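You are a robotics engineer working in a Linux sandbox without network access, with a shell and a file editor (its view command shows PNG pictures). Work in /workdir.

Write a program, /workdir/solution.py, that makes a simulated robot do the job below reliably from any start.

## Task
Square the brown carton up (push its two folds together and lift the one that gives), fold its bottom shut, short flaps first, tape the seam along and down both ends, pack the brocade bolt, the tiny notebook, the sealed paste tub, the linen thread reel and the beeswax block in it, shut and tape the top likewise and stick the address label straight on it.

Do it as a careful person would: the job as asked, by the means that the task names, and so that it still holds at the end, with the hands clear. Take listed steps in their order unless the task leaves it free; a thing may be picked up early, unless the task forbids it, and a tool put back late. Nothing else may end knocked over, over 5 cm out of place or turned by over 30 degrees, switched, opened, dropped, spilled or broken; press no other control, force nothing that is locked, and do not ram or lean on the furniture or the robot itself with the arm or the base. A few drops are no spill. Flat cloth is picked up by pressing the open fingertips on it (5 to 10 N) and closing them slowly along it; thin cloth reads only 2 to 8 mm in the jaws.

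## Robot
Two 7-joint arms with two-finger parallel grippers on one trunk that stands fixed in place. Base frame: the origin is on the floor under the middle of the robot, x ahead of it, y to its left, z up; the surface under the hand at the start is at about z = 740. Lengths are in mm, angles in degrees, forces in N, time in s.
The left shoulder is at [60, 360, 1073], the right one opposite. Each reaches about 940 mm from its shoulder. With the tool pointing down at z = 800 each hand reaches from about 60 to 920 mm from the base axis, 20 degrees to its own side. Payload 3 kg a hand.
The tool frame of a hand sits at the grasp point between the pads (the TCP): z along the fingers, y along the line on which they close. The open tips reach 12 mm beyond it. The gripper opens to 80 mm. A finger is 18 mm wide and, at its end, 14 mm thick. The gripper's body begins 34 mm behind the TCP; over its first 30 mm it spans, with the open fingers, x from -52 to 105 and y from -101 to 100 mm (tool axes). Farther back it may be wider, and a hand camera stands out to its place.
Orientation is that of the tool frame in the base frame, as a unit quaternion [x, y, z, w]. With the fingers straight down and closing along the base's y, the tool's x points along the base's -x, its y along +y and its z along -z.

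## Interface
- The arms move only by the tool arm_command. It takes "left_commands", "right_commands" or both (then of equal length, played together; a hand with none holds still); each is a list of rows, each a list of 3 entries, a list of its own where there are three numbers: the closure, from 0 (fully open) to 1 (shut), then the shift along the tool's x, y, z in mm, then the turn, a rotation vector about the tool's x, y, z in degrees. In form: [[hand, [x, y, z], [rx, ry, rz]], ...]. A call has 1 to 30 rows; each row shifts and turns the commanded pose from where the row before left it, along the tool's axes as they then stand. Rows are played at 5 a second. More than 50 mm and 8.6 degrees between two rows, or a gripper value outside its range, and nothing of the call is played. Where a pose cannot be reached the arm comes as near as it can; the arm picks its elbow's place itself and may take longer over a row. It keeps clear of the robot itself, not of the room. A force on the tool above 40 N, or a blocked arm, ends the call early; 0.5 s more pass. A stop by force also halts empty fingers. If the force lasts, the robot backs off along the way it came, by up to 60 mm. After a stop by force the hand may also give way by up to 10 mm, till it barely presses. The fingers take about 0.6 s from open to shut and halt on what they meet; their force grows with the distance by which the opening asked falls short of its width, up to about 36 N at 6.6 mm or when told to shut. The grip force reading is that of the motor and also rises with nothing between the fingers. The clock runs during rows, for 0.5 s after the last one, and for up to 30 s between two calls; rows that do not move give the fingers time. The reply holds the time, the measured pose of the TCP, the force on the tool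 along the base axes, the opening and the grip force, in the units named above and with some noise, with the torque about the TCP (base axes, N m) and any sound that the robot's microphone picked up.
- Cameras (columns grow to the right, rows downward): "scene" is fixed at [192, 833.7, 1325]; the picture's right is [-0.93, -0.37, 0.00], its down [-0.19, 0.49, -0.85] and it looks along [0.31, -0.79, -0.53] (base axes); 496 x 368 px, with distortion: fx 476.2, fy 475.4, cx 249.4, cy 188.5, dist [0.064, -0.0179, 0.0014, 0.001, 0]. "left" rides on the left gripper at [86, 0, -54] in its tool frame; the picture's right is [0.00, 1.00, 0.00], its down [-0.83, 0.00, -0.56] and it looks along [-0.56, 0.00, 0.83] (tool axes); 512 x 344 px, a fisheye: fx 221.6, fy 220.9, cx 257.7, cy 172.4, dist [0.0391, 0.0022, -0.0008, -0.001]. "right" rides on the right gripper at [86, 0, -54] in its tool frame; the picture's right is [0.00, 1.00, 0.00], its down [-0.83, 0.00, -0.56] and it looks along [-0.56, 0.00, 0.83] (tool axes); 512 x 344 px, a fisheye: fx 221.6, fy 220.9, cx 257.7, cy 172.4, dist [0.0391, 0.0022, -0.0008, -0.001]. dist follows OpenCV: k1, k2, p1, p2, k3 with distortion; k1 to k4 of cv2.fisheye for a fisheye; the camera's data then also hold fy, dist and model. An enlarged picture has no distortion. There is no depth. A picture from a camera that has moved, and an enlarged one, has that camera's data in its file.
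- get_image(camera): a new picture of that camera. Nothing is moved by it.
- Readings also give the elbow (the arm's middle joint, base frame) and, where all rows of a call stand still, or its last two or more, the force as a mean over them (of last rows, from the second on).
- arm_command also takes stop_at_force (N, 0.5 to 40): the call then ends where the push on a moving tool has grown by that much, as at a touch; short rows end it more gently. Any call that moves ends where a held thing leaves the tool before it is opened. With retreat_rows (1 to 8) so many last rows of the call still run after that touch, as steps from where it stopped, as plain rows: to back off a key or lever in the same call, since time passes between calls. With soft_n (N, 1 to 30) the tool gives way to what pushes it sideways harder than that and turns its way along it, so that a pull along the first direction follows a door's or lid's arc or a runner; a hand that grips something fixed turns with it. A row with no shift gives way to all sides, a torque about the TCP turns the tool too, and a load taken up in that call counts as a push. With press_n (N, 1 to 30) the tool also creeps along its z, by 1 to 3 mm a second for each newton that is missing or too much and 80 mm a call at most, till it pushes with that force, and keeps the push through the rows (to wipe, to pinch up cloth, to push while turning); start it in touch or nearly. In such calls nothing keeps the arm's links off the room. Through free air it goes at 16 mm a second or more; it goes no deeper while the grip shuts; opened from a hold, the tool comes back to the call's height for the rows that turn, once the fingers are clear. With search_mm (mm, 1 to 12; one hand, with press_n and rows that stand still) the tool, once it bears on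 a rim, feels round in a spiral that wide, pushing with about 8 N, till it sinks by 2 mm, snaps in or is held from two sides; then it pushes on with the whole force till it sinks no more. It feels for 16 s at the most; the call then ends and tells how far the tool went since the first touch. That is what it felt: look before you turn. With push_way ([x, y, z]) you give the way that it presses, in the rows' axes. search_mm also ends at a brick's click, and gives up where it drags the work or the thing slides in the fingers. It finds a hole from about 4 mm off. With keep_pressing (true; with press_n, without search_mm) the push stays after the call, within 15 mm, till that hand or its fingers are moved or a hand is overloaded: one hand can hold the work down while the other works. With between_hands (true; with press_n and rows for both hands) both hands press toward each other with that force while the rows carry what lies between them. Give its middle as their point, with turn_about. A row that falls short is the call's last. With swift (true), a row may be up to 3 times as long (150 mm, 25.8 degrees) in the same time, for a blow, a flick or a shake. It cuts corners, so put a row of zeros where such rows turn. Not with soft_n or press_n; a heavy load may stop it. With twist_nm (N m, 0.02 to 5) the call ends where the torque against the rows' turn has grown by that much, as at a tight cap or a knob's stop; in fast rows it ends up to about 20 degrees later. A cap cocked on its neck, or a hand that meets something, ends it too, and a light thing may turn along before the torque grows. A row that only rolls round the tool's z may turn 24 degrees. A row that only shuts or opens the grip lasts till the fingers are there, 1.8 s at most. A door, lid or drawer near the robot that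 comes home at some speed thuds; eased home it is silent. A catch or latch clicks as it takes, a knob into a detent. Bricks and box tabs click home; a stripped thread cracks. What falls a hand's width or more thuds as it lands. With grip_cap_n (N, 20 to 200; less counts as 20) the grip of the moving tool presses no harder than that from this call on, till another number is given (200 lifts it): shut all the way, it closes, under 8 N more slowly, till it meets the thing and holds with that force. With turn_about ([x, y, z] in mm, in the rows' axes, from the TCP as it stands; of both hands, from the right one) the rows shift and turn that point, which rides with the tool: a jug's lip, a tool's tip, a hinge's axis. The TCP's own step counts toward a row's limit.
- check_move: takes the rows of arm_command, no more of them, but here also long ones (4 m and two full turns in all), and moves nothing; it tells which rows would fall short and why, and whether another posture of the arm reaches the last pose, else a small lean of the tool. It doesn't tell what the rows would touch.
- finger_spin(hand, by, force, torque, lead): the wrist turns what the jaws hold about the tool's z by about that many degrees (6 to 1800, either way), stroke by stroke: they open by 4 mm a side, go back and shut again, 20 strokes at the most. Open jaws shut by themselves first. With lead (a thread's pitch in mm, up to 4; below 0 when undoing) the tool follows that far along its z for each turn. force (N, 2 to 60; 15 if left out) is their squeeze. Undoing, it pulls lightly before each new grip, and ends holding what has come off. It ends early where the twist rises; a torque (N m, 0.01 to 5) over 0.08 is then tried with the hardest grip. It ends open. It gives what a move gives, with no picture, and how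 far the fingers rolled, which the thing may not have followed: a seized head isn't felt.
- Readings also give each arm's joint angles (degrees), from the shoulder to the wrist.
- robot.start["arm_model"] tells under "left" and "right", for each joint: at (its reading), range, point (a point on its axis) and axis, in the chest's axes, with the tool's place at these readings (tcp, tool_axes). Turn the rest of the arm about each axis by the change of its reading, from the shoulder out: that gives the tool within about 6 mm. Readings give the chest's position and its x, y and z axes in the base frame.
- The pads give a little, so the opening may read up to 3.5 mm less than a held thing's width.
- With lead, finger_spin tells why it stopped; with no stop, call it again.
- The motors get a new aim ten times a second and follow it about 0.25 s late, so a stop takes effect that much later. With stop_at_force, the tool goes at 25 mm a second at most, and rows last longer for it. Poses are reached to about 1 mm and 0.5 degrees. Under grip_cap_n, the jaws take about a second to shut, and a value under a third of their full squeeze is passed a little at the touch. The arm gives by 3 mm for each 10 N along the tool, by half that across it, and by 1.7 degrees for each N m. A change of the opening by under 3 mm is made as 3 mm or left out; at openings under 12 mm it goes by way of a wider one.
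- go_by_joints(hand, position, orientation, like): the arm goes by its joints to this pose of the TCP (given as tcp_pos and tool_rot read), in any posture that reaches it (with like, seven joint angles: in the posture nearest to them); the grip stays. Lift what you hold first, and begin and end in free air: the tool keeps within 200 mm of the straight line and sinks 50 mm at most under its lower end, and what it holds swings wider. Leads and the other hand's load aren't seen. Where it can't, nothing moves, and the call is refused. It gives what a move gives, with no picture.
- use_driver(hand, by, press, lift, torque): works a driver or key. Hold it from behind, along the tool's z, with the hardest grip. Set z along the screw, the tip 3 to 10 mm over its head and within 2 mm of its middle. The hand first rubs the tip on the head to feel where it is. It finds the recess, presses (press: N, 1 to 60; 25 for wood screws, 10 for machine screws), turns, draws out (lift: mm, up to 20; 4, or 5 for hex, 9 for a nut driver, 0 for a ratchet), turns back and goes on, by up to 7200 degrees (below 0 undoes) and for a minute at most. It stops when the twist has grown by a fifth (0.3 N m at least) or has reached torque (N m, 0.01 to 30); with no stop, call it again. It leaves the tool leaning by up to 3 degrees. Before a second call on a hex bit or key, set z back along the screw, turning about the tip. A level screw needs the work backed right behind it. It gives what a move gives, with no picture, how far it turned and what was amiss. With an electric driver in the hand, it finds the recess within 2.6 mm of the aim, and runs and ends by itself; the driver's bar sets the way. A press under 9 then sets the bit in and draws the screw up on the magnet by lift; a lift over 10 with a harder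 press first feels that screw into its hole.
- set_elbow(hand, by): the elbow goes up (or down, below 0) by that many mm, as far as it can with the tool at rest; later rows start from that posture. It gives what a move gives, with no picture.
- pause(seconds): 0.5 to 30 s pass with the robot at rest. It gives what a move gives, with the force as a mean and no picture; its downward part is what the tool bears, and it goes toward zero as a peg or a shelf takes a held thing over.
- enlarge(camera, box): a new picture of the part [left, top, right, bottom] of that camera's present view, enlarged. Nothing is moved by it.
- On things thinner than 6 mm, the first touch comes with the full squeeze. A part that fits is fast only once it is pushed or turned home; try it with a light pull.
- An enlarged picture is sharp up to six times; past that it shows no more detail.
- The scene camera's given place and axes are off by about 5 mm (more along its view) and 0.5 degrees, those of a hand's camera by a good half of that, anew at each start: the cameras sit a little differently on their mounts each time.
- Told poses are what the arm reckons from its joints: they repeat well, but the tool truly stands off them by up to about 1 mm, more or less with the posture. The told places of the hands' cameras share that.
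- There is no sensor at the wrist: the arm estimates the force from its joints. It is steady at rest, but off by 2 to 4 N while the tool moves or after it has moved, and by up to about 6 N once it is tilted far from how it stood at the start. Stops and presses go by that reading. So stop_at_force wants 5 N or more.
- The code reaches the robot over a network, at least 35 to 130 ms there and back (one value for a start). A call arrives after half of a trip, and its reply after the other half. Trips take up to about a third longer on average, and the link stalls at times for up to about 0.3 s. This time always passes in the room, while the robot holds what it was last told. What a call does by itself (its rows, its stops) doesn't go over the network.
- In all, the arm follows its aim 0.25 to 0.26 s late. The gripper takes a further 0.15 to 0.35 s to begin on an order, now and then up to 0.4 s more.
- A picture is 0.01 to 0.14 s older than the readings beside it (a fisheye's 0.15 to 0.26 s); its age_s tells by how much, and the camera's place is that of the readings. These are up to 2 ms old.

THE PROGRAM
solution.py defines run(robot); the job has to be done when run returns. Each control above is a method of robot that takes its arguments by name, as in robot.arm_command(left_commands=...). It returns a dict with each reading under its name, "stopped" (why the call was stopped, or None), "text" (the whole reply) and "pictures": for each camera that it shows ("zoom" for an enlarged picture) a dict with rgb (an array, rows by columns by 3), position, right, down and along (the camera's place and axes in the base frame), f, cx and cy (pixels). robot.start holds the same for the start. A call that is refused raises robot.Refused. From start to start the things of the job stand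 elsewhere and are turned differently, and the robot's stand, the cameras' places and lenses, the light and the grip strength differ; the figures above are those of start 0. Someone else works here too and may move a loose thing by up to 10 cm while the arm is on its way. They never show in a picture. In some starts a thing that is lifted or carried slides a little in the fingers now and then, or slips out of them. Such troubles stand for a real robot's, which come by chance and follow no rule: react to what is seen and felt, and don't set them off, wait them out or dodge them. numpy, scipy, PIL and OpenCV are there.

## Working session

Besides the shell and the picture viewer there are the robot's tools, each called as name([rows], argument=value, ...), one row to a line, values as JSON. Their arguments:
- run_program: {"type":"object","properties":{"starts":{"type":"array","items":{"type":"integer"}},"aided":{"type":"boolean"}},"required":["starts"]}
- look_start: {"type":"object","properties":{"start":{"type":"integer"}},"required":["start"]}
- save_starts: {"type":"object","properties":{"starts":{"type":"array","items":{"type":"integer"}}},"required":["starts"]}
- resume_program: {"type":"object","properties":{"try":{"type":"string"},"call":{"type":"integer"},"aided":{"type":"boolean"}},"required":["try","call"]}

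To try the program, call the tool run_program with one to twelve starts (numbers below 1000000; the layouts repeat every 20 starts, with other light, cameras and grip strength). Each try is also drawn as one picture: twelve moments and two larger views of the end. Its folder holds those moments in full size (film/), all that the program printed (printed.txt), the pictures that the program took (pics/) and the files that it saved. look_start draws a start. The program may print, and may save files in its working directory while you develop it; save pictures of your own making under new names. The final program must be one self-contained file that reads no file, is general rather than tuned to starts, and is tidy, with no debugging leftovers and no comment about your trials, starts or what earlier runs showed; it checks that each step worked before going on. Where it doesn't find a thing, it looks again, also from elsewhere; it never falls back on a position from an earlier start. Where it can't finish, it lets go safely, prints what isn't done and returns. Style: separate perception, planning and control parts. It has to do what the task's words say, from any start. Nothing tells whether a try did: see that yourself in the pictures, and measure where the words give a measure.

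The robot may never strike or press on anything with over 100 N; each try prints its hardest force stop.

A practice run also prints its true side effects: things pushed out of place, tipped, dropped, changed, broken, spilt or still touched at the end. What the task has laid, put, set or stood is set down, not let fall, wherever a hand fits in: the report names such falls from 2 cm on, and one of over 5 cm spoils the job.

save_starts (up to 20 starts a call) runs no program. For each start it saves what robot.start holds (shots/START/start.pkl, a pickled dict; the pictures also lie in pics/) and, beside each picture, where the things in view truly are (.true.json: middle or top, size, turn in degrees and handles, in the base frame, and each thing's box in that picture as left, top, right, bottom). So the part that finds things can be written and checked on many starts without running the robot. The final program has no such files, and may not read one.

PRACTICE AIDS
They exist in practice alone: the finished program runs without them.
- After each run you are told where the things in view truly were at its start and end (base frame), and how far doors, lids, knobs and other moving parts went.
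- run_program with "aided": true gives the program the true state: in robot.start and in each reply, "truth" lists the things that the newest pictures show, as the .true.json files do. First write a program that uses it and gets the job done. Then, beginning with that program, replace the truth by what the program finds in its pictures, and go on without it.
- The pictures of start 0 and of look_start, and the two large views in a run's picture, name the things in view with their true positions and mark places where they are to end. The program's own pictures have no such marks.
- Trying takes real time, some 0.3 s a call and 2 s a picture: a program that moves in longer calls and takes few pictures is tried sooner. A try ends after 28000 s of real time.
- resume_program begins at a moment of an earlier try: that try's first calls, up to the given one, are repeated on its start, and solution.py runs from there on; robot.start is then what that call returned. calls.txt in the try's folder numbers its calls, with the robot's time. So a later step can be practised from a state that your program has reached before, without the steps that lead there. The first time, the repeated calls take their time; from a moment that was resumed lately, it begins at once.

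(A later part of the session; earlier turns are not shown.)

View /tmp/m_scene.png

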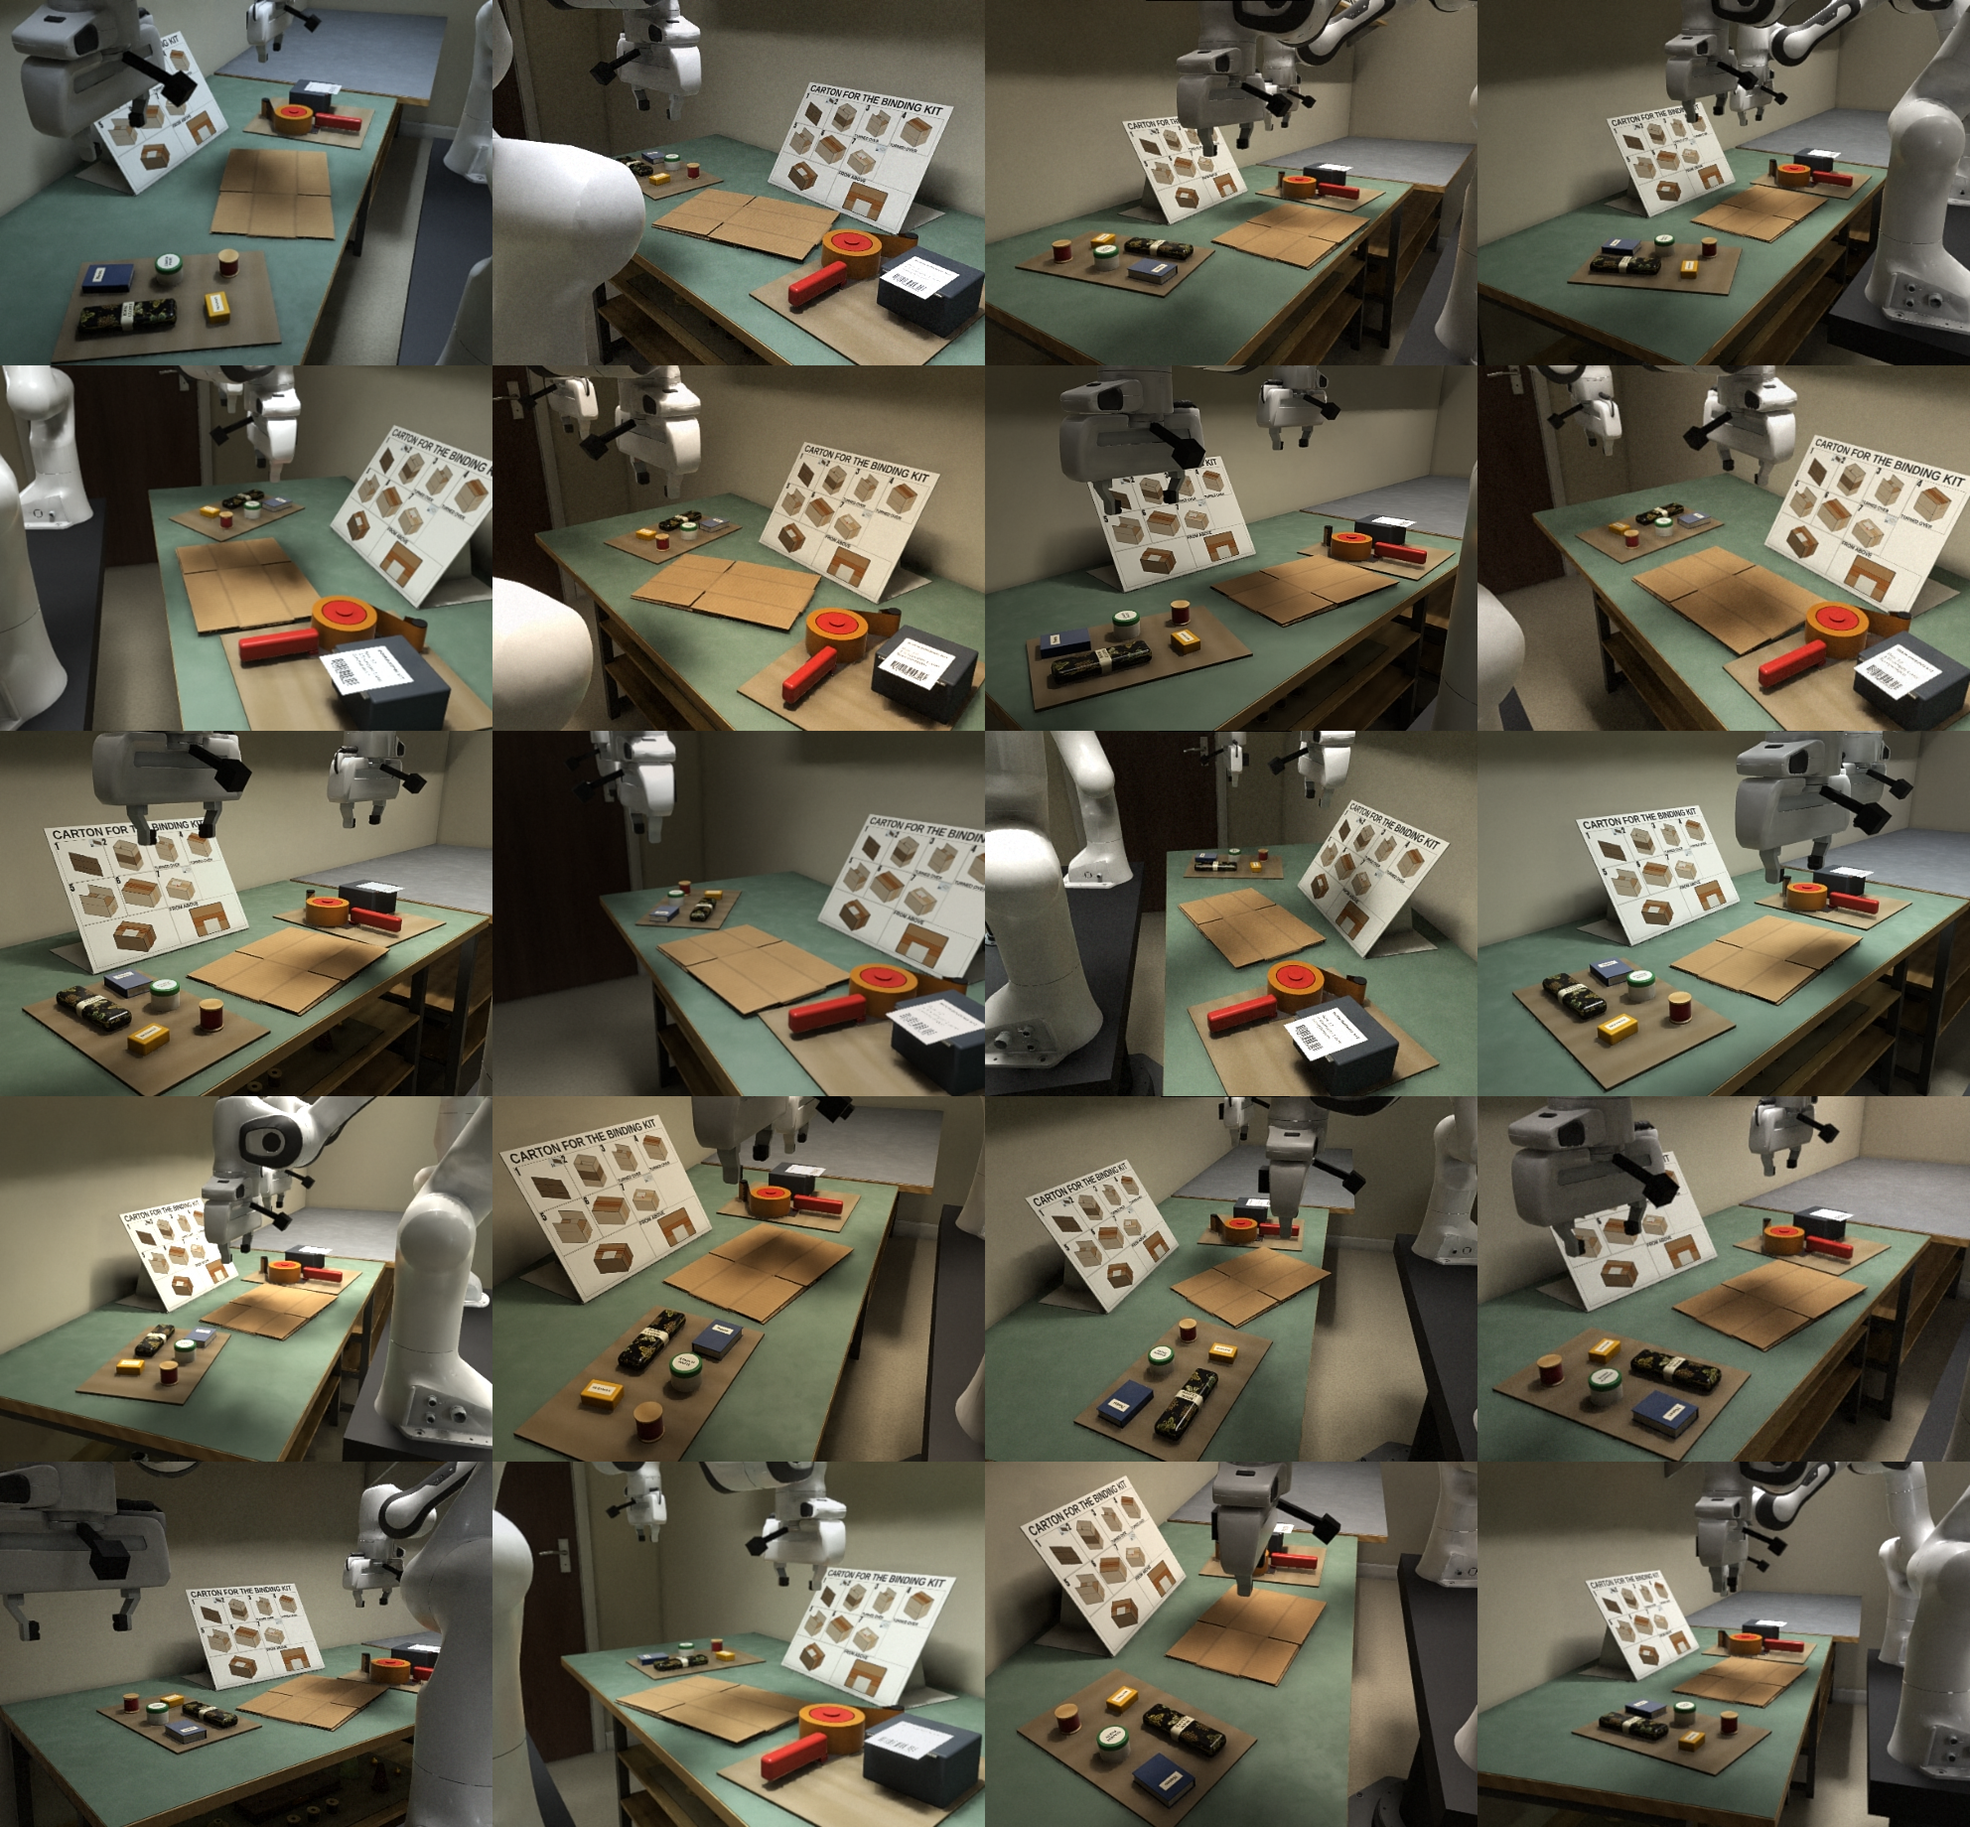

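```bash
cd /workdir; python3 -c "
import pickle, json, numpy as np
for i in range(20):
    th={}
    for c in ['scene','left','right']:
        for t in json.load(open(f'shots/{i}/pics/000_{c}.true.json'))['things']: th[t['name']]=t
    s=pickle.load(open(f'shots/{i}/start.pkl','rb'))
    def f(n):
        t=th.get(n)
        return '%4d %4d %4d'%(t['centre'][0],t['centre'][1],t['yaw']) if t else '   -    -    -'
    print('%2d'%i,'carton',f('brown carton'),'| gun',f('red tape gun'),'| label',f('address label'),'| leaf',f('carton leaflet'),'| bolt',f('brocade bolt'),'| board',f('goods board'), th['brown carton']['size'], th['brown carton']['foot_top_z'], np.round(s['left_tool_rot'],2), np.round(s['right_tool_rot'],2))
names=set()
for i in range(20):
    for c in ['scene','left','right']:
        for t in json.load(open(f'shots/{i}/pics/000_{c}.true.json'))['things']: names.add(t['name'])
print(names)
"
cat > solution.py <<'E'
import numpy as np
def run(robot):
    for box in ([310,70,480,250],[310,70,400,150],[380,70,480,160],[290,130,390,200],[280,170,370,240],[350,170,450,240]):
        pass
    robot.enlarge(camera='scene',box=[40,80,270,250])
    robot.enlarge(camera='scene',box=[45,95,155,175])
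    robot.enlarge(camera='scene',box=[130,90,250,175])
    robot.enlarge(camera='scene',box=[55,140,165,215])
    robot.enlarge(camera='scene',box=[70,170,270,250])
    robot.enlarge(camera='scene',box=[280,140,440,230])
    robot.enlarge(camera='scene',box=[180,190,400,300])
    robot.enlarge(camera='scene',box=[20,230,270,360])
E
```

```text
 0 carton  465    8  -73 | gun  510 -405    1 | label  503 -558  -89 | leaf  843 -137  -96 | bolt  570  407  -61 | board  533  337  -63 [220.0, 101.0, 4.0] [740.0, 743.0] [0. 1. 0. 0.] [0. 1. 0. 0.]
 1 carton  636   66  -69 | gun  631 -299    0 | label  620 -453  -90 | leaf    -    -    - | bolt  642  475    0 | board    -    -    - [220.0, 101.0, 4.0] [740.0, 743.0] [0. 1. 0. 0.] [0. 1. 0. 0.]
 2 carton  487  177  -93 | gun  582 -217   -5 | label  558 -369  -95 | leaf  881   38  -88 | bolt  665  402  104 | board    -    -    - [220.0, 101.0, 4.0] [740.0, 743.0] [0. 1. 0. 0.] [0. 1. 0. 0.]
 3 carton  514  154  -93 | gun  501 -212    1 | label  494 -366  -89 | leaf  834   72  -95 | bolt  597  565  -66 | board    -    -    - [220.0, 101.0, 4.0] [740.0, 743.0] [ 0.  1.  0. -0.] [0. 1. 0. 0.]
 4 carton  466  -34  -89 | gun    -    -    - | label  543 -523  -89 | leaf    -    -    - | bolt  571  343  -56 | board    -    -    - [220.0, 101.0, 4.0] [740.0, 743.0] [0. 1. 0. 0.] [0. 1. 0. 0.]
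 5 carton  608  148  -60 | gun  625 -244   12 | label  648 -396  -78 | leaf    -    -    - | bolt  766  501  -74 | board    -    -    - [220.0, 101.0, 4.0] [740.0, 743.0] [0. 1. 0. 0.] [0. 1. 0. 0.]
 6 carton  559   60 -100 | gun    -    -    - | label  536 -442  -88 | leaf    -    -    - | bolt  574  503  -19 | board  592  426  -21 [220.0, 101.0, 4.0] [740.0, 743.0] [0. 1. 0. 0.] [0. 1. 0. 0.]
 7 carton  601   32  -84 | gun  632 -308   -1 | label  619 -462  -91 | leaf    -    -    - | bolt  683  396  -79 | board  627  341  -81 [220.0, 101.0, 4.0] [740.0, 743.0] [0. 1. 0. 0.] [ 0.  1.  0. -0.]
 8 carton  559  103  -85 | gun    -    -    - | label  614 -414  -95 | leaf    -    -    - | bolt  663  420  -89 | board  597  376  -91 [220.0, 101.0, 4.0] [740.0, 743.0] [0. 1. 0. 0.] [0. 1. 0. 0.]
 9 carton  670   23  -83 | gun    -    -    - | label  748 -477  -93 | leaf    -    -    - | bolt  714  277  146 | board  715  356  144 [220.0, 101.0, 4.0] [740.0, 743.0] [0. 1. 0. 0.] [0. 1. 0. 0.]
10 carton  434   43  -70 | gun    -    -    - | label  499 -523  -75 | leaf  776  -22  -85 | bolt  419  359   80 | board  492  389   78 [220.0, 101.0, 4.0] [740.0, 743.0] [0. 1. 0. 0.] [0. 1. 0. 0.]
11 carton  588  204  -86 | gun    -    -    - | label  661 -355  -90 | leaf    -    -    - | bolt  718  521  -95 | board    -    -    - [220.0, 101.0, 4.0] [740.0, 743.0] [ 0.  1.  0. -0.] [0. 1. 0. 0.]
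12 carton  484   31  -99 | gun    -    -    - | label  465 -479  -96 | leaf    -    -    - | bolt  643  298 -169 | board  589  355 -171 [220.0, 101.0, 4.0] [740.0, 743.0] [0. 1. 0. 0.] [0. 1. 0. 0.]
13 carton  538  124 -106 | gun  563 -263   -2 | label  548 -416  -92 | leaf    -    -    - | bolt  594  387  179 | board    -    -    - [220.0, 101.0, 4.0] [740.0, 743.0] [0. 1. 0. 0.] [0. 1. 0. 0.]
14 carton  612   36 -122 | gun  634 -323    3 | label  632 -477  -87 | leaf    -    -    - | bolt  586  439   -9 | board  617  367  -11 [220.0, 101.0, 4.0] [740.0, 743.0] [0. 1. 0. 0.] [0. 1. 0. 0.]
15 carton  541   62 -100 | gun    -    -    - | label  579 -456  -99 | leaf    -    -    - | bolt  517  339   98 | board  578  390   96 [220.0, 101.0, 4.0] [740.0, 743.0] [ 0.  1.  0. -0.] [0. 1. 0. 0.]
16 carton  620   74  -71 | gun  605 -299   13 | label  630 -451  -77 | leaf    -    -    - | bolt  675  309   97 | board    -    -    - [220.0, 101.0, 4.0] [740.0, 743.0] [0. 1. 0. 0.] [0. 1. 0. 0.]
17 carton  500   23  -74 | gun  554 -355   12 | label  575 -508  -78 | leaf  915  -75  -94 | bolt  589  264   92 | board    -    -    - [220.0, 101.0, 4.0] [740.0, 743.0] [-0.  1. -0.  0.] [0. 1. 0. 0.]
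18 carton  538  145 -101 | gun    -    -    - | label  548 -410  -90 | leaf    -    -    - | bolt  566  444   69 | board  643  461   67 [220.0, 101.0, 4.0] [740.0, 743.0] [ 0.  1.  0. -0.] [ 0.  1.  0. -0.]
19 carton  502   87 -100 | gun    -    -    - | label  500 -435  -93 | leaf    -    -    - | bolt  621  436 -103 | board    -    -    - [220.0, 101.0, 4.0] [740.0, 743.0] [0. 1. 0. 0.] [0. 1. 0. 0.]
{'brown carton back wall', 'brown carton inside', 'carton leaflet', 'brown carton', 'brown carton left top flap', 'label feeder', 'brown carton left wall', 'tiny notebook', 'brown carton left bottom flap', 'brocade bolt', 'brown carton front bottom flap', 'brown carton right bottom flap', 'brown carton back bottom flap', 'beeswax block', 'brown carton right top flap', 'taping board', 'address label', 'brown carton front top flap', 'sealed paste tub', 'brown carton back top flap', 'red tape gun', 'linen thread reel', 'brown carton right wall', 'goods board'}
```

run_program(starts=[8], aided=true)

```text
start 8: the program ran to its end; ended at 1 s after 8 calls; force stops 0; side effects: none; picture: runs/002_start8/film.png
truly, at the start (base frame, mm): brown carton middle [559.0, 103.0, 742.0], turned -85.0 degrees; brocade bolt middle [663.0, 420.0, 758.0], turned -89.0 degrees; brown carton inside top [514.0, 99.0, 818.0], turned -85.0 degrees; tiny notebook middle [707.0, 324.0, 755.0], turned -95.0 degrees; sealed paste tub middle [602.0, 326.0, 765.0], turned -91.0 degrees; linen thread reel middle [496.0, 323.0, 765.0], turned -91.0 degrees; beeswax block middle [523.0, 418.0, 756.0], turned -83.0 degrees; address label middle [614.0, -414.0, 821.0], turned -95.0 degrees; brown carton back bottom flap middle [482.0, -54.0, 751.0], turned to 0.0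 degrees (shut 90.0, open 0.0); brown carton right bottom flap middle [489.0, -89.0, 744.0], turned to -0.0 degrees (shut 90.0, open 0.0); brown carton back wall middle [571.0, -47.0, 751.0], turned to 178.0 degrees (shut 90.0, open 0.0); goods board middle [597.0, 376.0, 743.0], turned -91.0 degrees; brown carton front bottom flap middle [470.0, 96.0, 742.0], turned to 0.0 degrees (shut 90.0, open 0.0); brown carton back top flap middle [659.0, -40.0, 751.0], turned to 0.0 degrees (shut 90.0, open 0.0); brown carton left bottom flap middle [471.0, 131.0, 748.0], turned to 0.0 degrees (shut 90.0, open 0.0); brown carton left wall middle [556.0, 138.0, 748.0], turned to 2.0 degrees (shut 90.0, open 0.0)
truly, at the end (base frame, mm): brown carton middle [559.0, 103.0, 742.0], turned -85.0 degrees; brocade bolt middle [663.0, 420.0, 758.0], turned -89.0 degrees; brown carton inside top [514.0, 99.0, 818.0], turned -85.0 degrees; tiny notebook middle [707.0, 324.0, 755.0], turned -95.0 degrees; sealed paste tub middle [602.0, 326.0, 765.0], turned -91.0 degrees; linen thread reel middle [496.0, 323.0, 765.0], turned -91.0 degrees; beeswax block middle [523.0, 418.0, 756.0], turned -83.0 degrees; address label middle [614.0, -414.0, 821.0], turned -95.0 degrees; brown carton back bottom flap middle [482.0, -54.0, 751.0], turned to 0.0 degrees (shut 90.0, open 0.0); brown carton right bottom flap middle [489.0, -89.0, 744.0], turned to -0.0 degrees (shut 90.0, open 0.0); brown carton back wall middle [571.0, -47.0, 751.0], turned to 178.0 degrees (shut 90.0, open 0.0); goods board middle [597.0, 376.0, 743.0], turned -91.0 degrees; brown carton front bottom flap middle [470.0, 96.0, 742.0], turned to 0.0 degrees (shut 90.0, open 0.0); brown carton back top flap middle [659.0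, -40.0, 751.0], turned to 0.0 degrees (shut 90.0, open 0.0); brown carton left bottom flap middle [471.0, 131.0, 748.0], turned to 0.0 degrees (shut 90.0, open 0.0); brown carton left wall middle [556.0, 138.0, 748.0], turned to 2.0 degrees (shut 90.0, open 0.0)
truly, parts that move: brown carton back bottom flap turns from 90 (shut) to 0 (open) degrees: 0 at the start, 0 to 0 on the way, 0 at the end; brown carton right bottom flap turns from 90 (shut) to 0 (open) degrees: -0 at the start, -0 to -0 on the way, -0 at the end; brown carton back wall turns from 90 (shut) to 0 (open) degrees: 178 at the start, 178 to 178 on the way, 178 at the end; brown carton front bottom flap turns from 90 (shut) to 0 (open) degrees: 0 at the start, 0 to 0 on the way, 0 at the end; brown carton back top flap turns from 90 (shut) to 0 (open) degrees: 0 at the start, 0 to 0 on the way, 0 at the end; brown carton left bottom flap turns from 90 (shut) to 0 (open) degrees: 0 at the start, 0 to 0 on the way, 0 at the end; brown carton left wall turns from 90 (shut) to 0 (open) degrees: 2 at the start, 2 to 2 on the way, 2 at the end
```

```bash
cd /workdir; ls -R runs/002_start8; cat runs/002_start8/calls.txt; cat runs/002_start8/pics/001_zoom.json; python3 -c "
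from PIL import Image
import glob
for f in sorted(glob.glob('runs/002_start8/pics/*.png')): print(f, Image.open(f).size)"
```

```text
runs/002_start8:
calls.txt
film
film.png
pics
printed.txt
solution.py

runs/002_start8/film:
00_0s.png
01_0s.png
02_0s.png
03_0s.png
04_0s.png
05_0s.png
06_1s.png
07_1s.png
08_1s.png
09_1s.png
10_1s.png
11_1s.png

runs/002_start8/pics:
000_left.json
000_left.png
000_right.json
000_right.png
000_scene.json
000_scene.png
001_zoom.json
001_zoom.png
002_zoom.json
002_zoom.png
003_zoom.json
003_zoom.png
004_zoom.json
004_zoom.png
005_zoom.json
005_zoom.png
006_zoom.json
006_zoom.png
007_zoom.json
007_zoom.png
008_zoom.json
008_zoom.png
1 0.1 s enlarge
2 0.1 s enlarge
3 0.2 s enlarge
4 0.3 s enlarge
5 0.4 s enlarge
6 0.5 s enlarge
7 0.6 s enlarge
8 0.7 s enlarge
{"position": [11.3, 779.7, 1109.9], "right": [-0.742, -0.6704, 0.0], "down": [-0.1846, 0.2043, -0.9613], "along": [0.6445, -0.7133, -0.2754], "f": 1075.6, "cx": 450.7, "cy": 235.3, "age_s": 0.042}runs/002_start8/pics/000_left.png (512, 344)
runs/002_start8/pics/000_right.png (512, 344)
runs/002_start8/pics/000_scene.png (496, 368)
runs/002_start8/pics/001_zoom.png (496, 369)
runs/002_start8/pics/002_zoom.png (496, 369)
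runs/002_start8/pics/003_zoom.png (496, 369)
runs/002_start8/pics/004_zoom.png (496, 369)
runs/002_start8/pics/005_zoom.png (496, 369)
runs/002_start8/pics/006_zoom.png (496, 369)
runs/002_start8/pics/007_zoom.png (496, 369)
runs/002_start8/pics/008_zoom.png (496, 369)
```

View /workdir/runs/002_start8/film.png

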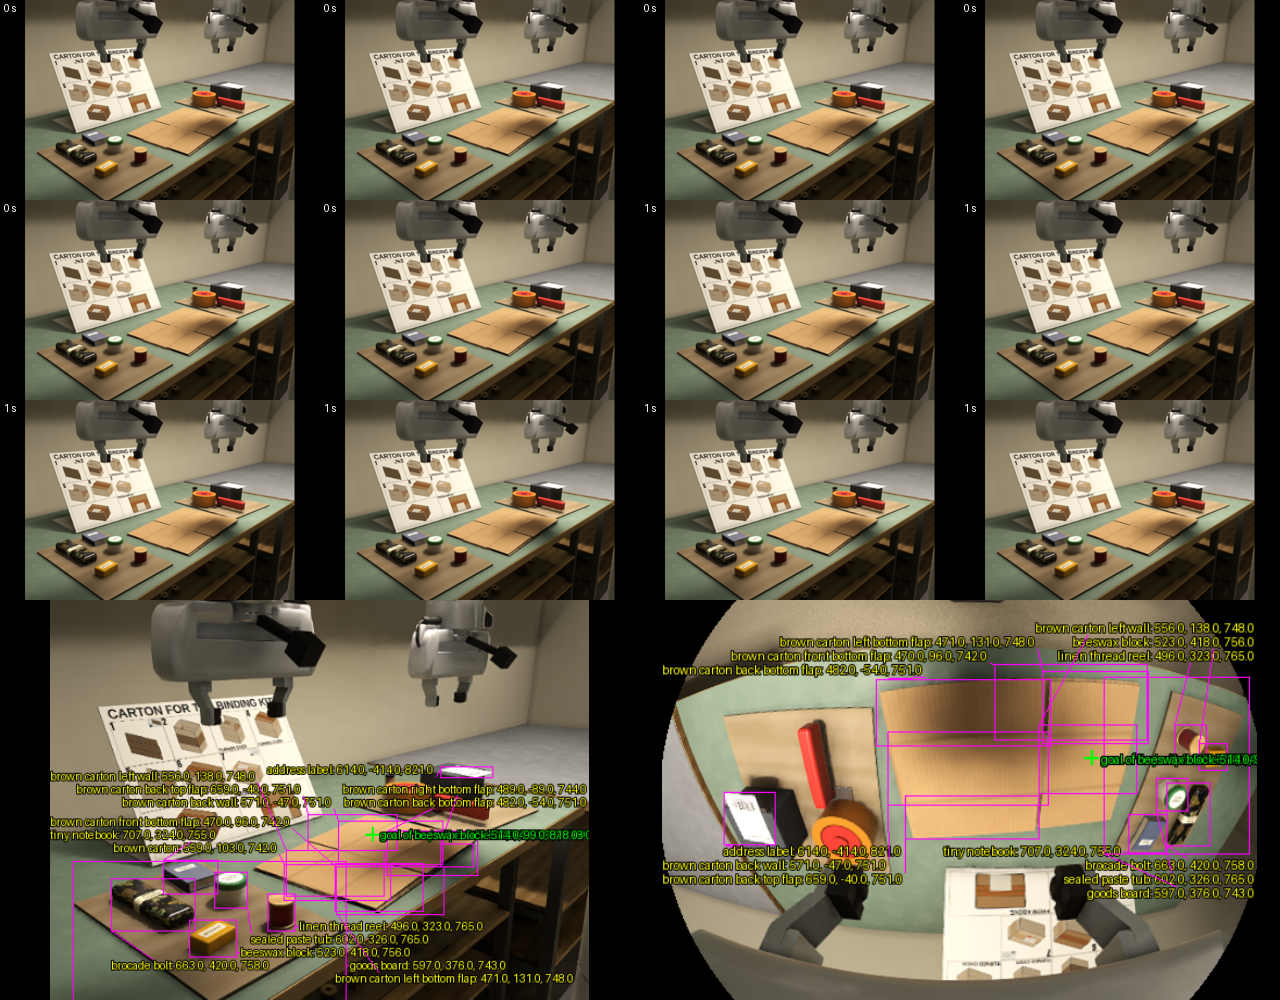

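```bash
cd /workdir; mkdir -p tools; cat > tools/mont.py <<'E'
import sys
from PIL import Image, ImageDraw
def mont(files,out,cols=3,scale=1.0):
    ims=[Image.open(f).convert('RGB') for f in files]
    if scale!=1: ims=[im.resize((int(im.width*scale),int(im.height*scale)),Image.LANCZOS) for im in ims]
    w=max(i.width for i in ims);h=max(i.height for i in ims)
    cols=min(cols,len(ims));rows=(len(ims)+cols-1)//cols
    M=Image.new('RGB',(w*cols,h*rows))
    for i,im in enumerate(ims):
        d=ImageDraw.Draw(im); t=files[i].split('/')[-1][:-4]; d.rectangle([0,0,6*len(t)+4,12],fill='black'); d.text((2,0),t,fill='yellow')
        M.paste(im,((i%cols)*w,(i//cols)*h))
    M.save(out)
if __name__=='__main__':
    a=sys.argv[1:]
    mont(a[2:],'/tmp/m.png',int(a[0]),float(a[1]))
E
python3 tools/mont.py 3 1.2 runs/002_start8/pics/00[1-8]_zoom.png
```

```text
(no output)
```

View /tmp/m.png

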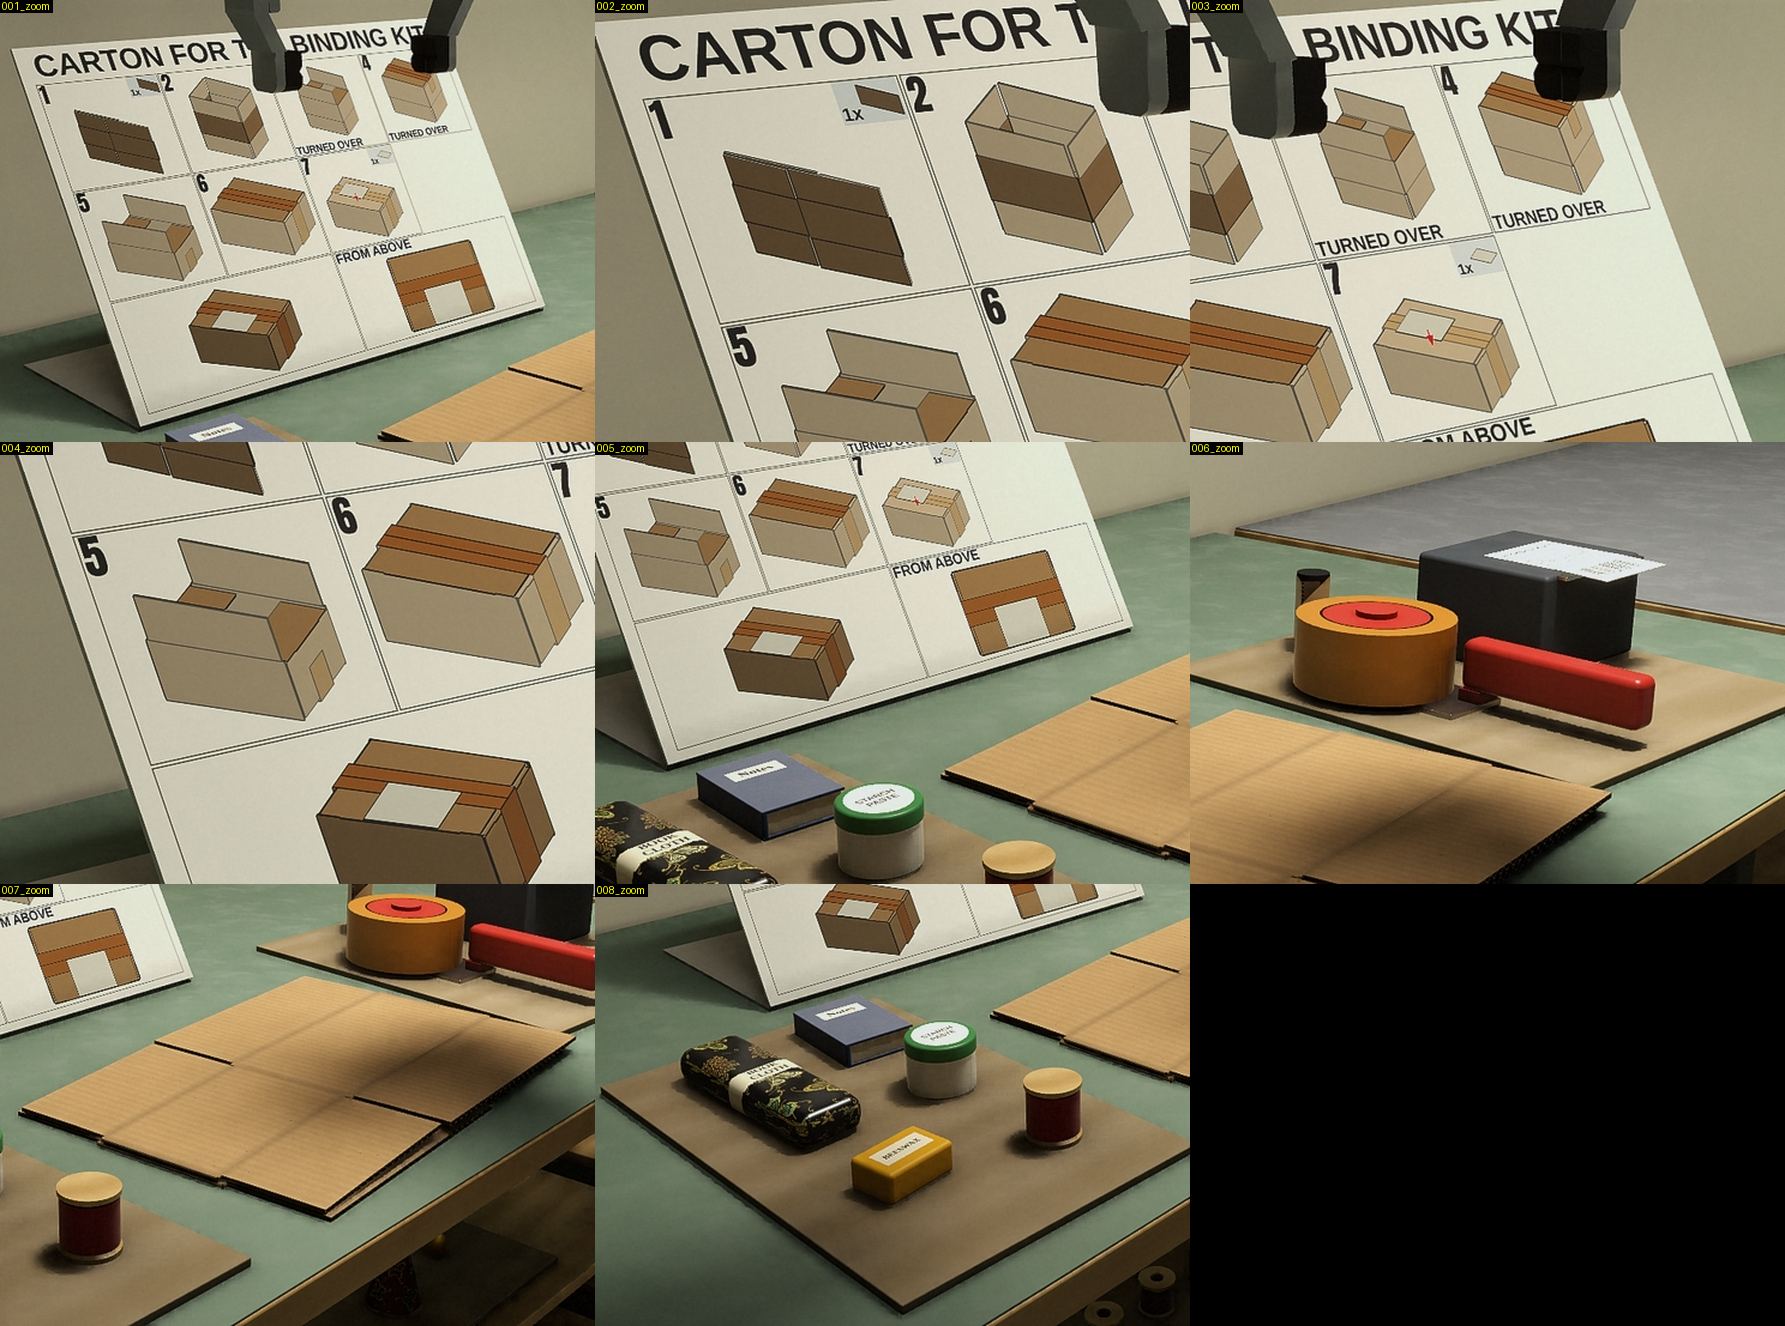

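```bash
cd /workdir; mkdir -p dev; cat > dev/lib.py <<'E'
import math, time, pickle
import numpy as np
import cv2
from scipy.spatial.transform import Rotation as Rot

def rv(axis, deg):
    a=np.asarray(axis,float); return Rot.from_rotvec(a/np.linalg.norm(a)*math.radians(deg)).as_matrix()
def rz(d): return rv([0,0,1],d)
def ry(d): return rv([0,1,0],d)
def rx(d): return rv([1,0,0],d)
def V(*a): return np.array(a,float)
def unit(v): v=np.asarray(v,float); return v/np.linalg.norm(v)
DOWN=np.diag([-1.,1.,-1.])
def T(p,R=np.eye(3)):
    M=np.eye(4); M[:3,:3]=R; M[:3,3]=p; return M
def inv(M):
    R=M[:3,:3]; return T(-R.T@M[:3,3],R.T)
def ap(M,p): return np.asarray(p,float)@M[:3,:3].T+M[:3,3]
def frame(z,x=None,y=None):
    z=unit(z)
    if x is not None:
        x=unit(np.asarray(x,float)-z*np.dot(x,z)); y=np.cross(z,x)
    else:
        y=unit(np.asarray(y,float)-z*np.dot(y,z)); x=np.cross(y,z)
    return np.column_stack([x,y,z])
def rvec(R): return np.degrees(Rot.from_matrix(R).as_rotvec())
def lerp(A,B,s):
    return T(A[:3,3]+(B[:3,3]-A[:3,3])*s, A[:3,:3]@Rot.from_rotvec(np.radians(rvec(A[:3,:3].T@B[:3,:3]))*s).as_matrix())
def nsteps(A,B,mm,deg):
    return max(1,math.ceil(np.linalg.norm(B[:3,3]-A[:3,3])/mm-1e-6),math.ceil(np.linalg.norm(rvec(A[:3,:3].T@B[:3,:3]))/deg-1e-6))
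np.set_printoptions(precision=1,suppress=True,linewidth=200)
H=('left','right')
class Bot:
    def __init__(s,robot):
        s.r=robot; s.last=robot.start; s.truth={}; s.cmd={}; s.grip={}; s.n=0
        s.note(robot.start)
        for h in H:
            s.cmd[h]=s.pose(h); o=s.last[h+'_opening']
            s.grip[h]=0.0 if o>78 else 1.0
    def note(s,r):
        if 'left_tcp_pos' in r: s.last=r
        if 'truth' in r:
            tr=r['truth']
            if isinstance(tr,dict): tr=tr.get('things',tr)
            for t in tr:
                t=dict(t); t['n']=getattr(s,'n',0); s.truth[t['name']]=t
        return r
    def call(s,name,**k):
        s.n+=1
        return s.note(getattr(s.r,name)(**k))
    def pose(s,h): return T(s.last[h+'_tcp_pos'],Rot.from_quat(s.last[h+'_tool_rot']).as_matrix())
    def force(s,h): return np.array(s.last[h+'_force'])
    def show(s,tag=''):
        o='#%d %s t=%.0f'%(s.n,tag,s.last['clock'])
        for h in H:
            o+=' | %s p%s e%s F%s o%.1f'%(h[0].upper(),s.pose(h)[:3,3],s.pose(h)[:3,3]-s.cmd[h][:3,3],s.force(h),s.last[h+'_opening'])
        if s.last.get('stopped'): o+=' STOP:'+str(s.last['stopped'])
        for l in s.last['text'].split('\n'):
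            if 'sound' in l.lower() or 'heard' in l.lower(): o+=' '+l
        print(o)
    def play(s,left=None,right=None,gl=None,gr=None,tag='',quiet=False,**opt):
        paths={h:list(p) for h,p in (('left',left),('right',right)) if p is not None}
        n=max(len(p) for p in paths.values())
        g={'left':gl,'right':gr}
        for h in paths:
            paths[h]+= [paths[h][-1]]*(n-len(paths[h]))
            if g[h] is None: g[h]=s.grip[h]
            if np.isscalar(g[h]): g[h]=[g[h]]*n
        for i in range(0,n,30):
            k={}
            for h,p in paths.items():
                rows=[]; A=s.cmd[h]
                for j in range(i,min(n,i+30)):
                    D=inv(A)@p[j]; rows.append([float(g[h][j]),D[:3,3].tolist(),rvec(D[:3,:3]).tolist()]); A=p[j]
                k[h+'_commands']=rows; s.cmd[h]=A; s.grip[h]=float(rows[-1][0])
            r=s.call('arm_command',**k,**opt)
            if not quiet or r['stopped']: s.show(tag)
            if r['stopped'] or 'press_n' in opt or 'soft_n' in opt:
                for h in paths: s.cmd[h]=s.pose(h)
                if r['stopped']: return r
        return r
    def go(s,left=None,right=None,mm=40,deg=8,hold=0,**k):
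        way={h:(w if isinstance(w,list) else [w]) for h,w in (('left',left),('right',right)) if w is not None}
        m=max(len(w) for w in way.values())
        for h in way: way[h]=[s.cmd[h]]+way[h]+[way[h][-1]]*(m-len(way[h]))
        out={h:[] for h in way}
        for i in range(m):
            n=max(nsteps(w[i],w[i+1],mm,deg) for w in way.values())
            for h,w in way.items(): out[h]+=[lerp(w[i],w[i+1],(j+1)/n) for j in range(n)]
        for h in out: out[h]+=[out[h][-1]]*hold
        return s.play(**out,**k)
    def jaw(s,h,mm,rows=1,**k):
        return s.play(**{h:[s.cmd[h]]*rows,'g'+h[0]:min(1,max(0,1-mm/80))},**k)
    def pic(s,c): return s.call('get_image',camera=c)['pictures'][c]
    def zoom(s,c,box): return s.call('enlarge',camera=c,box=[int(b) for b in box])['pictures']['zoom']
    def pause(s,t,tag=''):
        r=s.call('pause',seconds=t); s.show(tag); return r
    def angles(s):
        print('   ',' '.join('%s=%s%s'%(n[13:].replace(' flap','').replace(' ','_'),t['now'],'' if t['n']>=s.n-2 else '(old)') for n,t in sorted(s.truth.items()) if 'moves' in t), {k:s.truth['brown carton'].get(k) for k in ('centre','yaw','tilt','n')} if 'brown carton' in s.truth else '')
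def project(c,P):
    d=np.asarray(P,float)-c['position']; x,y,z=d@c['right'],d@c['down'],d@c['along']
    k=c.get('dist'); m=c.get('model')
    if m=='fisheye':
        r=np.hypot(x,y)+1e-9; th=np.arctan2(r,z); td=th*(1+k[0]*th**2+k[1]*th**4+k[2]*th**6+k[3]*th**8); a,b=x/r*td,y/r*td
    else:
        a,b=x/z,y/z
        if k is not None:
            r2=a*a+b*b; g=1+k[0]*r2+k[1]*r2**2+k[4]*r2**3
            a,b=a*g+2*k[2]*a*b+k[3]*(r2+2*a*a), b*g+k[2]*(r2+2*b*b)+2*k[3]*a*b
    return np.stack([c['f']*a+c['cx'],c.get('fy',c['f'])*b+c['cy']],-1)
def zoom_at(b,cam,P,half):
    c=b.pic(cam) if cam!='scene' or not hasattr(b,'scene') else b.scene
    if cam=='scene': b.scene=c
    u,v=project(c,P); r=half*c['f']/np.linalg.norm(np.asarray(P)-c['position'])
    hh,ww=c['rgb'].shape[:2]
    return b.zoom(cam,[max(0,u-r),max(0,v-r*.7),min(ww,u+r),min(hh,v+r*.7)])
CAM=T([86,0,-54],np.column_stack([[0,1,0],[-0.8278,0,-0.561],[-0.561,0,0.8278]]))
def look_pose(target,dist,direction,xhint,off=15):
    """tool pose whose camera sees target along direction, `off` degrees above the picture's middle"""
    d=unit(direction); R=frame(d,x=xhint)@ry(34.1-off)
    return T(np.asarray(target)-d*dist-R@CAM[:3,3],R)
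E
cat > mk.sh <<'E'
#!/bin/bash
cat /workdir/dev/lib.py "$@" > /workdir/solution.py
E
chmod +x mk.sh
cat > dev/e1.py <<'E'
def run(robot):
    b=Bot(robot)
    print(robot.start.keys(), type(robot.start['truth']))
    G=V(*b.truth['red tape gun']['centre']); print(b.truth['red tape gun'])
    b.go(right=look_pose(G+V(30,0,0),290,[0,0,-1],[-1,0,0]))
    print(b.last['text']); print(b.last.keys(), b.last['pictures'].keys())
    zoom_at(b,'right',G,190)
    zoom_at(b,'right',G+V(90,0,0),80)
    zoom_at(b,'right',G+V(-90,0,0),80)
    b.go(right=look_pose(G+V(90,0,0),230,[0,-1,-1],[-1,0,0]))
    zoom_at(b,'right',G+V(90,0,0),110)
    zoom_at(b,'right',G+V(120,-20,0),50)
    b.go(right=look_pose(G+V(110,0,0),230,[-1,-0.3,-1],[-1,0,0]))
    zoom_at(b,'right',G+V(110,0,0),110)
    zoom_at(b,'right',G+V(130,-10,0),50)
    L=V(*b.truth['address label']['centre'])
    b.go(right=look_pose(L,230,[0,0,-1],[-1,0,0]))
    zoom_at(b,'right',L,110)
    b.go(right=look_pose(L,230,[1,0,-0.8],[-1,0,0]))
    zoom_at(b,'right',L,90)
    for n,t in b.truth.items(): print(t)
E
./mk.sh dev/e1.py
```

```text
(no output)
```

run_program(starts=[0], aided=true)

```text
start 0: the program ran to its end; ended at 15 s after 23 calls; force stops 0; side effects: none; picture: runs/003_start0/film.png
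truly, at the start (base frame, mm): brown carton middle [465.0, 8.0, 742.0], turned -73.0 degrees; brocade bolt middle [570.0, 407.0, 758.0], turned -61.0 degrees; brown carton inside top [422.0, -4.0, 818.0], turned -73.0 degrees; tiny notebook middle [654.0, 343.0, 755.0], turned -67.0 degrees; sealed paste tub middle [560.0, 295.0, 765.0], turned -63.0 degrees; linen thread reel middle [470.0, 242.0, 765.0], turned -63.0 degrees; beeswax block middle [448.0, 338.0, 756.0], turned -55.0 degrees; address label middle [503.0, -558.0, 821.0], turned -89.0 degrees; brown carton back wall middle [508.0, -135.0, 751.0], turned to 178.0 degrees (shut 90.0, open 0.0); brown carton back top flap middle [593.0, -110.0, 751.0], turned to 0.0 degrees (shut 90.0, open 0.0); brown carton back bottom flap middle [423.0, -161.0, 751.0], turned to 0.0 degrees (shut 90.0, open 0.0); red tape gun middle [510.0, -405.0, 775.0], turned 1.0 degrees; goods board middle [533.0, 337.0, 743.0], turned -63.0 degrees; brown carton front top flap middle [550.0, 34.0, 742.0], turned to 0.0 degrees (shut 90.0, open 0.0); carton leaflet middle [843.0, -137.0, 873.0], turned -96.0 degrees; brown carton left wall middle [455.0, 42.0, 748.0], turned to 2.0 degrees (shut 90.0, open 0.0)
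truly, at the end (base frame, mm): brown carton middle [465.0, 8.0, 742.0], turned -73.0 degrees; brocade bolt middle [570.0, 407.0, 758.0], turned -61.0 degrees; brown carton inside top [422.0, -4.0, 818.0], turned -73.0 degrees; tiny notebook middle [654.0, 343.0, 755.0], turned -67.0 degrees; sealed paste tub middle [560.0, 295.0, 765.0], turned -63.0 degrees; linen thread reel middle [470.0, 242.0, 765.0], turned -63.0 degrees; beeswax block middle [448.0, 338.0, 756.0], turned -55.0 degrees; address label middle [503.0, -558.0, 821.0], turned -89.0 degrees; label feeder middle [536.0, -558.0, 783.0], turned -89.0 degrees; taping board middle [513.0, -480.0, 743.0], turned -89.0 degrees; red tape gun middle [510.0, -405.0, 775.0], turned 1.0 degrees; goods board middle [533.0, 337.0, 743.0], turned -63.0 degrees; brown carton right bottom flap middle [437.0, -193.0, 744.0], turned to -0.0 degrees (shut 90.0, open 0.0)
truly, parts that move: brown carton back wall turns from 90 (shut) to 0 (open) degrees: 178 at the start, 178 to 178 on the way, 178 at the end; brown carton back top flap turns from 90 (shut) to 0 (open) degrees: 0 at the start, 0 to 0 on the way, 0 at the end; brown carton back bottom flap turns from 90 (shut) to 0 (open) degrees: 0 at the start, 0 to 0 on the way, 0 at the end; brown carton front top flap turns from 90 (shut) to 0 (open) degrees: 0 at the start, 0 to 0 on the way, 0 at the end; brown carton left wall turns from 90 (shut) to 0 (open) degrees: 2 at the start, 2 to 2 on the way, 2 at the end; brown carton right wall turns from 90 (shut) to 0 (open) degrees: 2 at the start, 2 to 2 on the way, 2 at the end; brown carton right top flap turns from 90 (shut) to 0 (open) degrees: -0 at the start, -0 to -0 on the way, -0 at the end; brown carton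 right bottom flap turns from 90 (shut) to 0 (open) degrees: -0 at the start, -0 to -0 on the way, -0 at the end
ves': 'turns', 'axis': [-0.96, -0.29, 0.0], 'pivot': [540.0, -240.0, 749.0], 'now': 178.0, 'shut_open': [90.0, 0.0], 'n': 17}
{'name': 'brown carton back top flap', 'centre': [593.0, -110.0, 751.0], 'handles': [[622.0, -101.0, 751.0]], 'moves': 'turns', 'axis': [-0.29, 0.96, 0.0], 'pivot': [556.0, -121.0, 751.0], 'now': 0.0, 'shut_open': [90.0, 0.0], 'n': 17}
{'name': 'brown carton back bottom flap', 'centre': [423.0, -161.0, 751.0], 'handles': [[405.0, -204.0, 751.0]], 'moves': 'turns', 'axis': [0.29, -0.96, 0.0], 'pivot': [459.0, -150.0, 751.0], 'now': 0.0, 'shut_open': [90.0, 0.0], 'n': 1}
{'name': 'red tape gun', 'centre': [510.0, -405.0, 775.0], 'size': [307.0, 125.0, 58.0], 'yaw': 1.0, 'tilt': 0, 'foot_top_z': [746.0, 804.0], 'handles': [[417.0, -425.0, 775.0]], 'n': 23}
{'name': 'goods board', 'centre': [533.0, 337.0, 743.0], 'size': [220.0, 340.0, 6.0], 'yaw': -63.0, 'tilt': 0, 'foot_top_z': [740.0, 746.0], 'n': 23}
{'name': 'brown carton front top flap', 'centre': [550.0, 34.0, 742.0], 'handles': [[578.0, 43.0, 742.0]], 'moves': 'turns', 'axis': [0.29, -0.96, 0.0], 'pivot': [513.0, 23.0, 742.0], 'now': 0.0, 'shut_open': [90.0, 0.0], 'n': 0}
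{'name': 'carton leaflet', 'centre': [848.0, -139.0, 873.0], 'size': [420.0, 193.0, 265.0], 'yaw': -96.0, 'tilt': 0, 'foot_top_z': [740.0, 1005.0], 'n': 17}
{'name': 'brown carton left wall', 'centre': [455.0, 42.0, 748.0], 'moves': 'turns', 'axis': [-0.96, -0.29, 0.0], 'pivot': [476.0, -30.0, 749.0], 'now': 2.0, 'shut_open': [90.0, 0.0], 'n': 0}
{'name': 'label feeder', 'centre': [536.0, -558.0, 783.0], 'size': [120.0, 118.0, 75.0], 'yaw': -89.0, 'tilt': 0, 'foot_top_z': [746.0, 821.0], 'n': 23}
{'name': 'taping board', 'centre': [513.0, -480.0, 743.0], 'size': [290.0, 340.0, 6.0], 'yaw': -89.0, 'tilt': 0, 'foot_top_z': [740.0, 746.0], 'n': 23}
{'name': 'brown carton right wall', 'centre': [518.0, -169.0, 744.0], 'moves': 'turns', 'axis': [-0.96, -0.29, 0.0], 'pivot': [496.0, -97.0, 743.0], 'now': 2.0, 'shut_open': [90.0, 0.0], 'n': 17}
{'name': 'brown carton right top flap', 'centre': [599.0, -144.0, 744.0], 'handles': [[628.0, -136.0, 744.0]], 'moves': 'turns', 'axis': [0.29, -0.96, 0.03], 'pivot': [563.0, -155.0, 744.0], 'now': -0.0, 'shut_open': [90.0, 0.0], 'n': 17}
{'name': 'brown carton right bottom flap', 'centre': [437.0, -193.0, 744.0], 'handles': [[401.0, -179.0, 744.0]], 'moves': 'turns', 'axis': [-0.29, 0.96, -0.03], 'pivot': [473.0, -182.0, 744.0], 'now': -0.0, 'shut_open': [90.0, 0.0], 'n': 23}
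```

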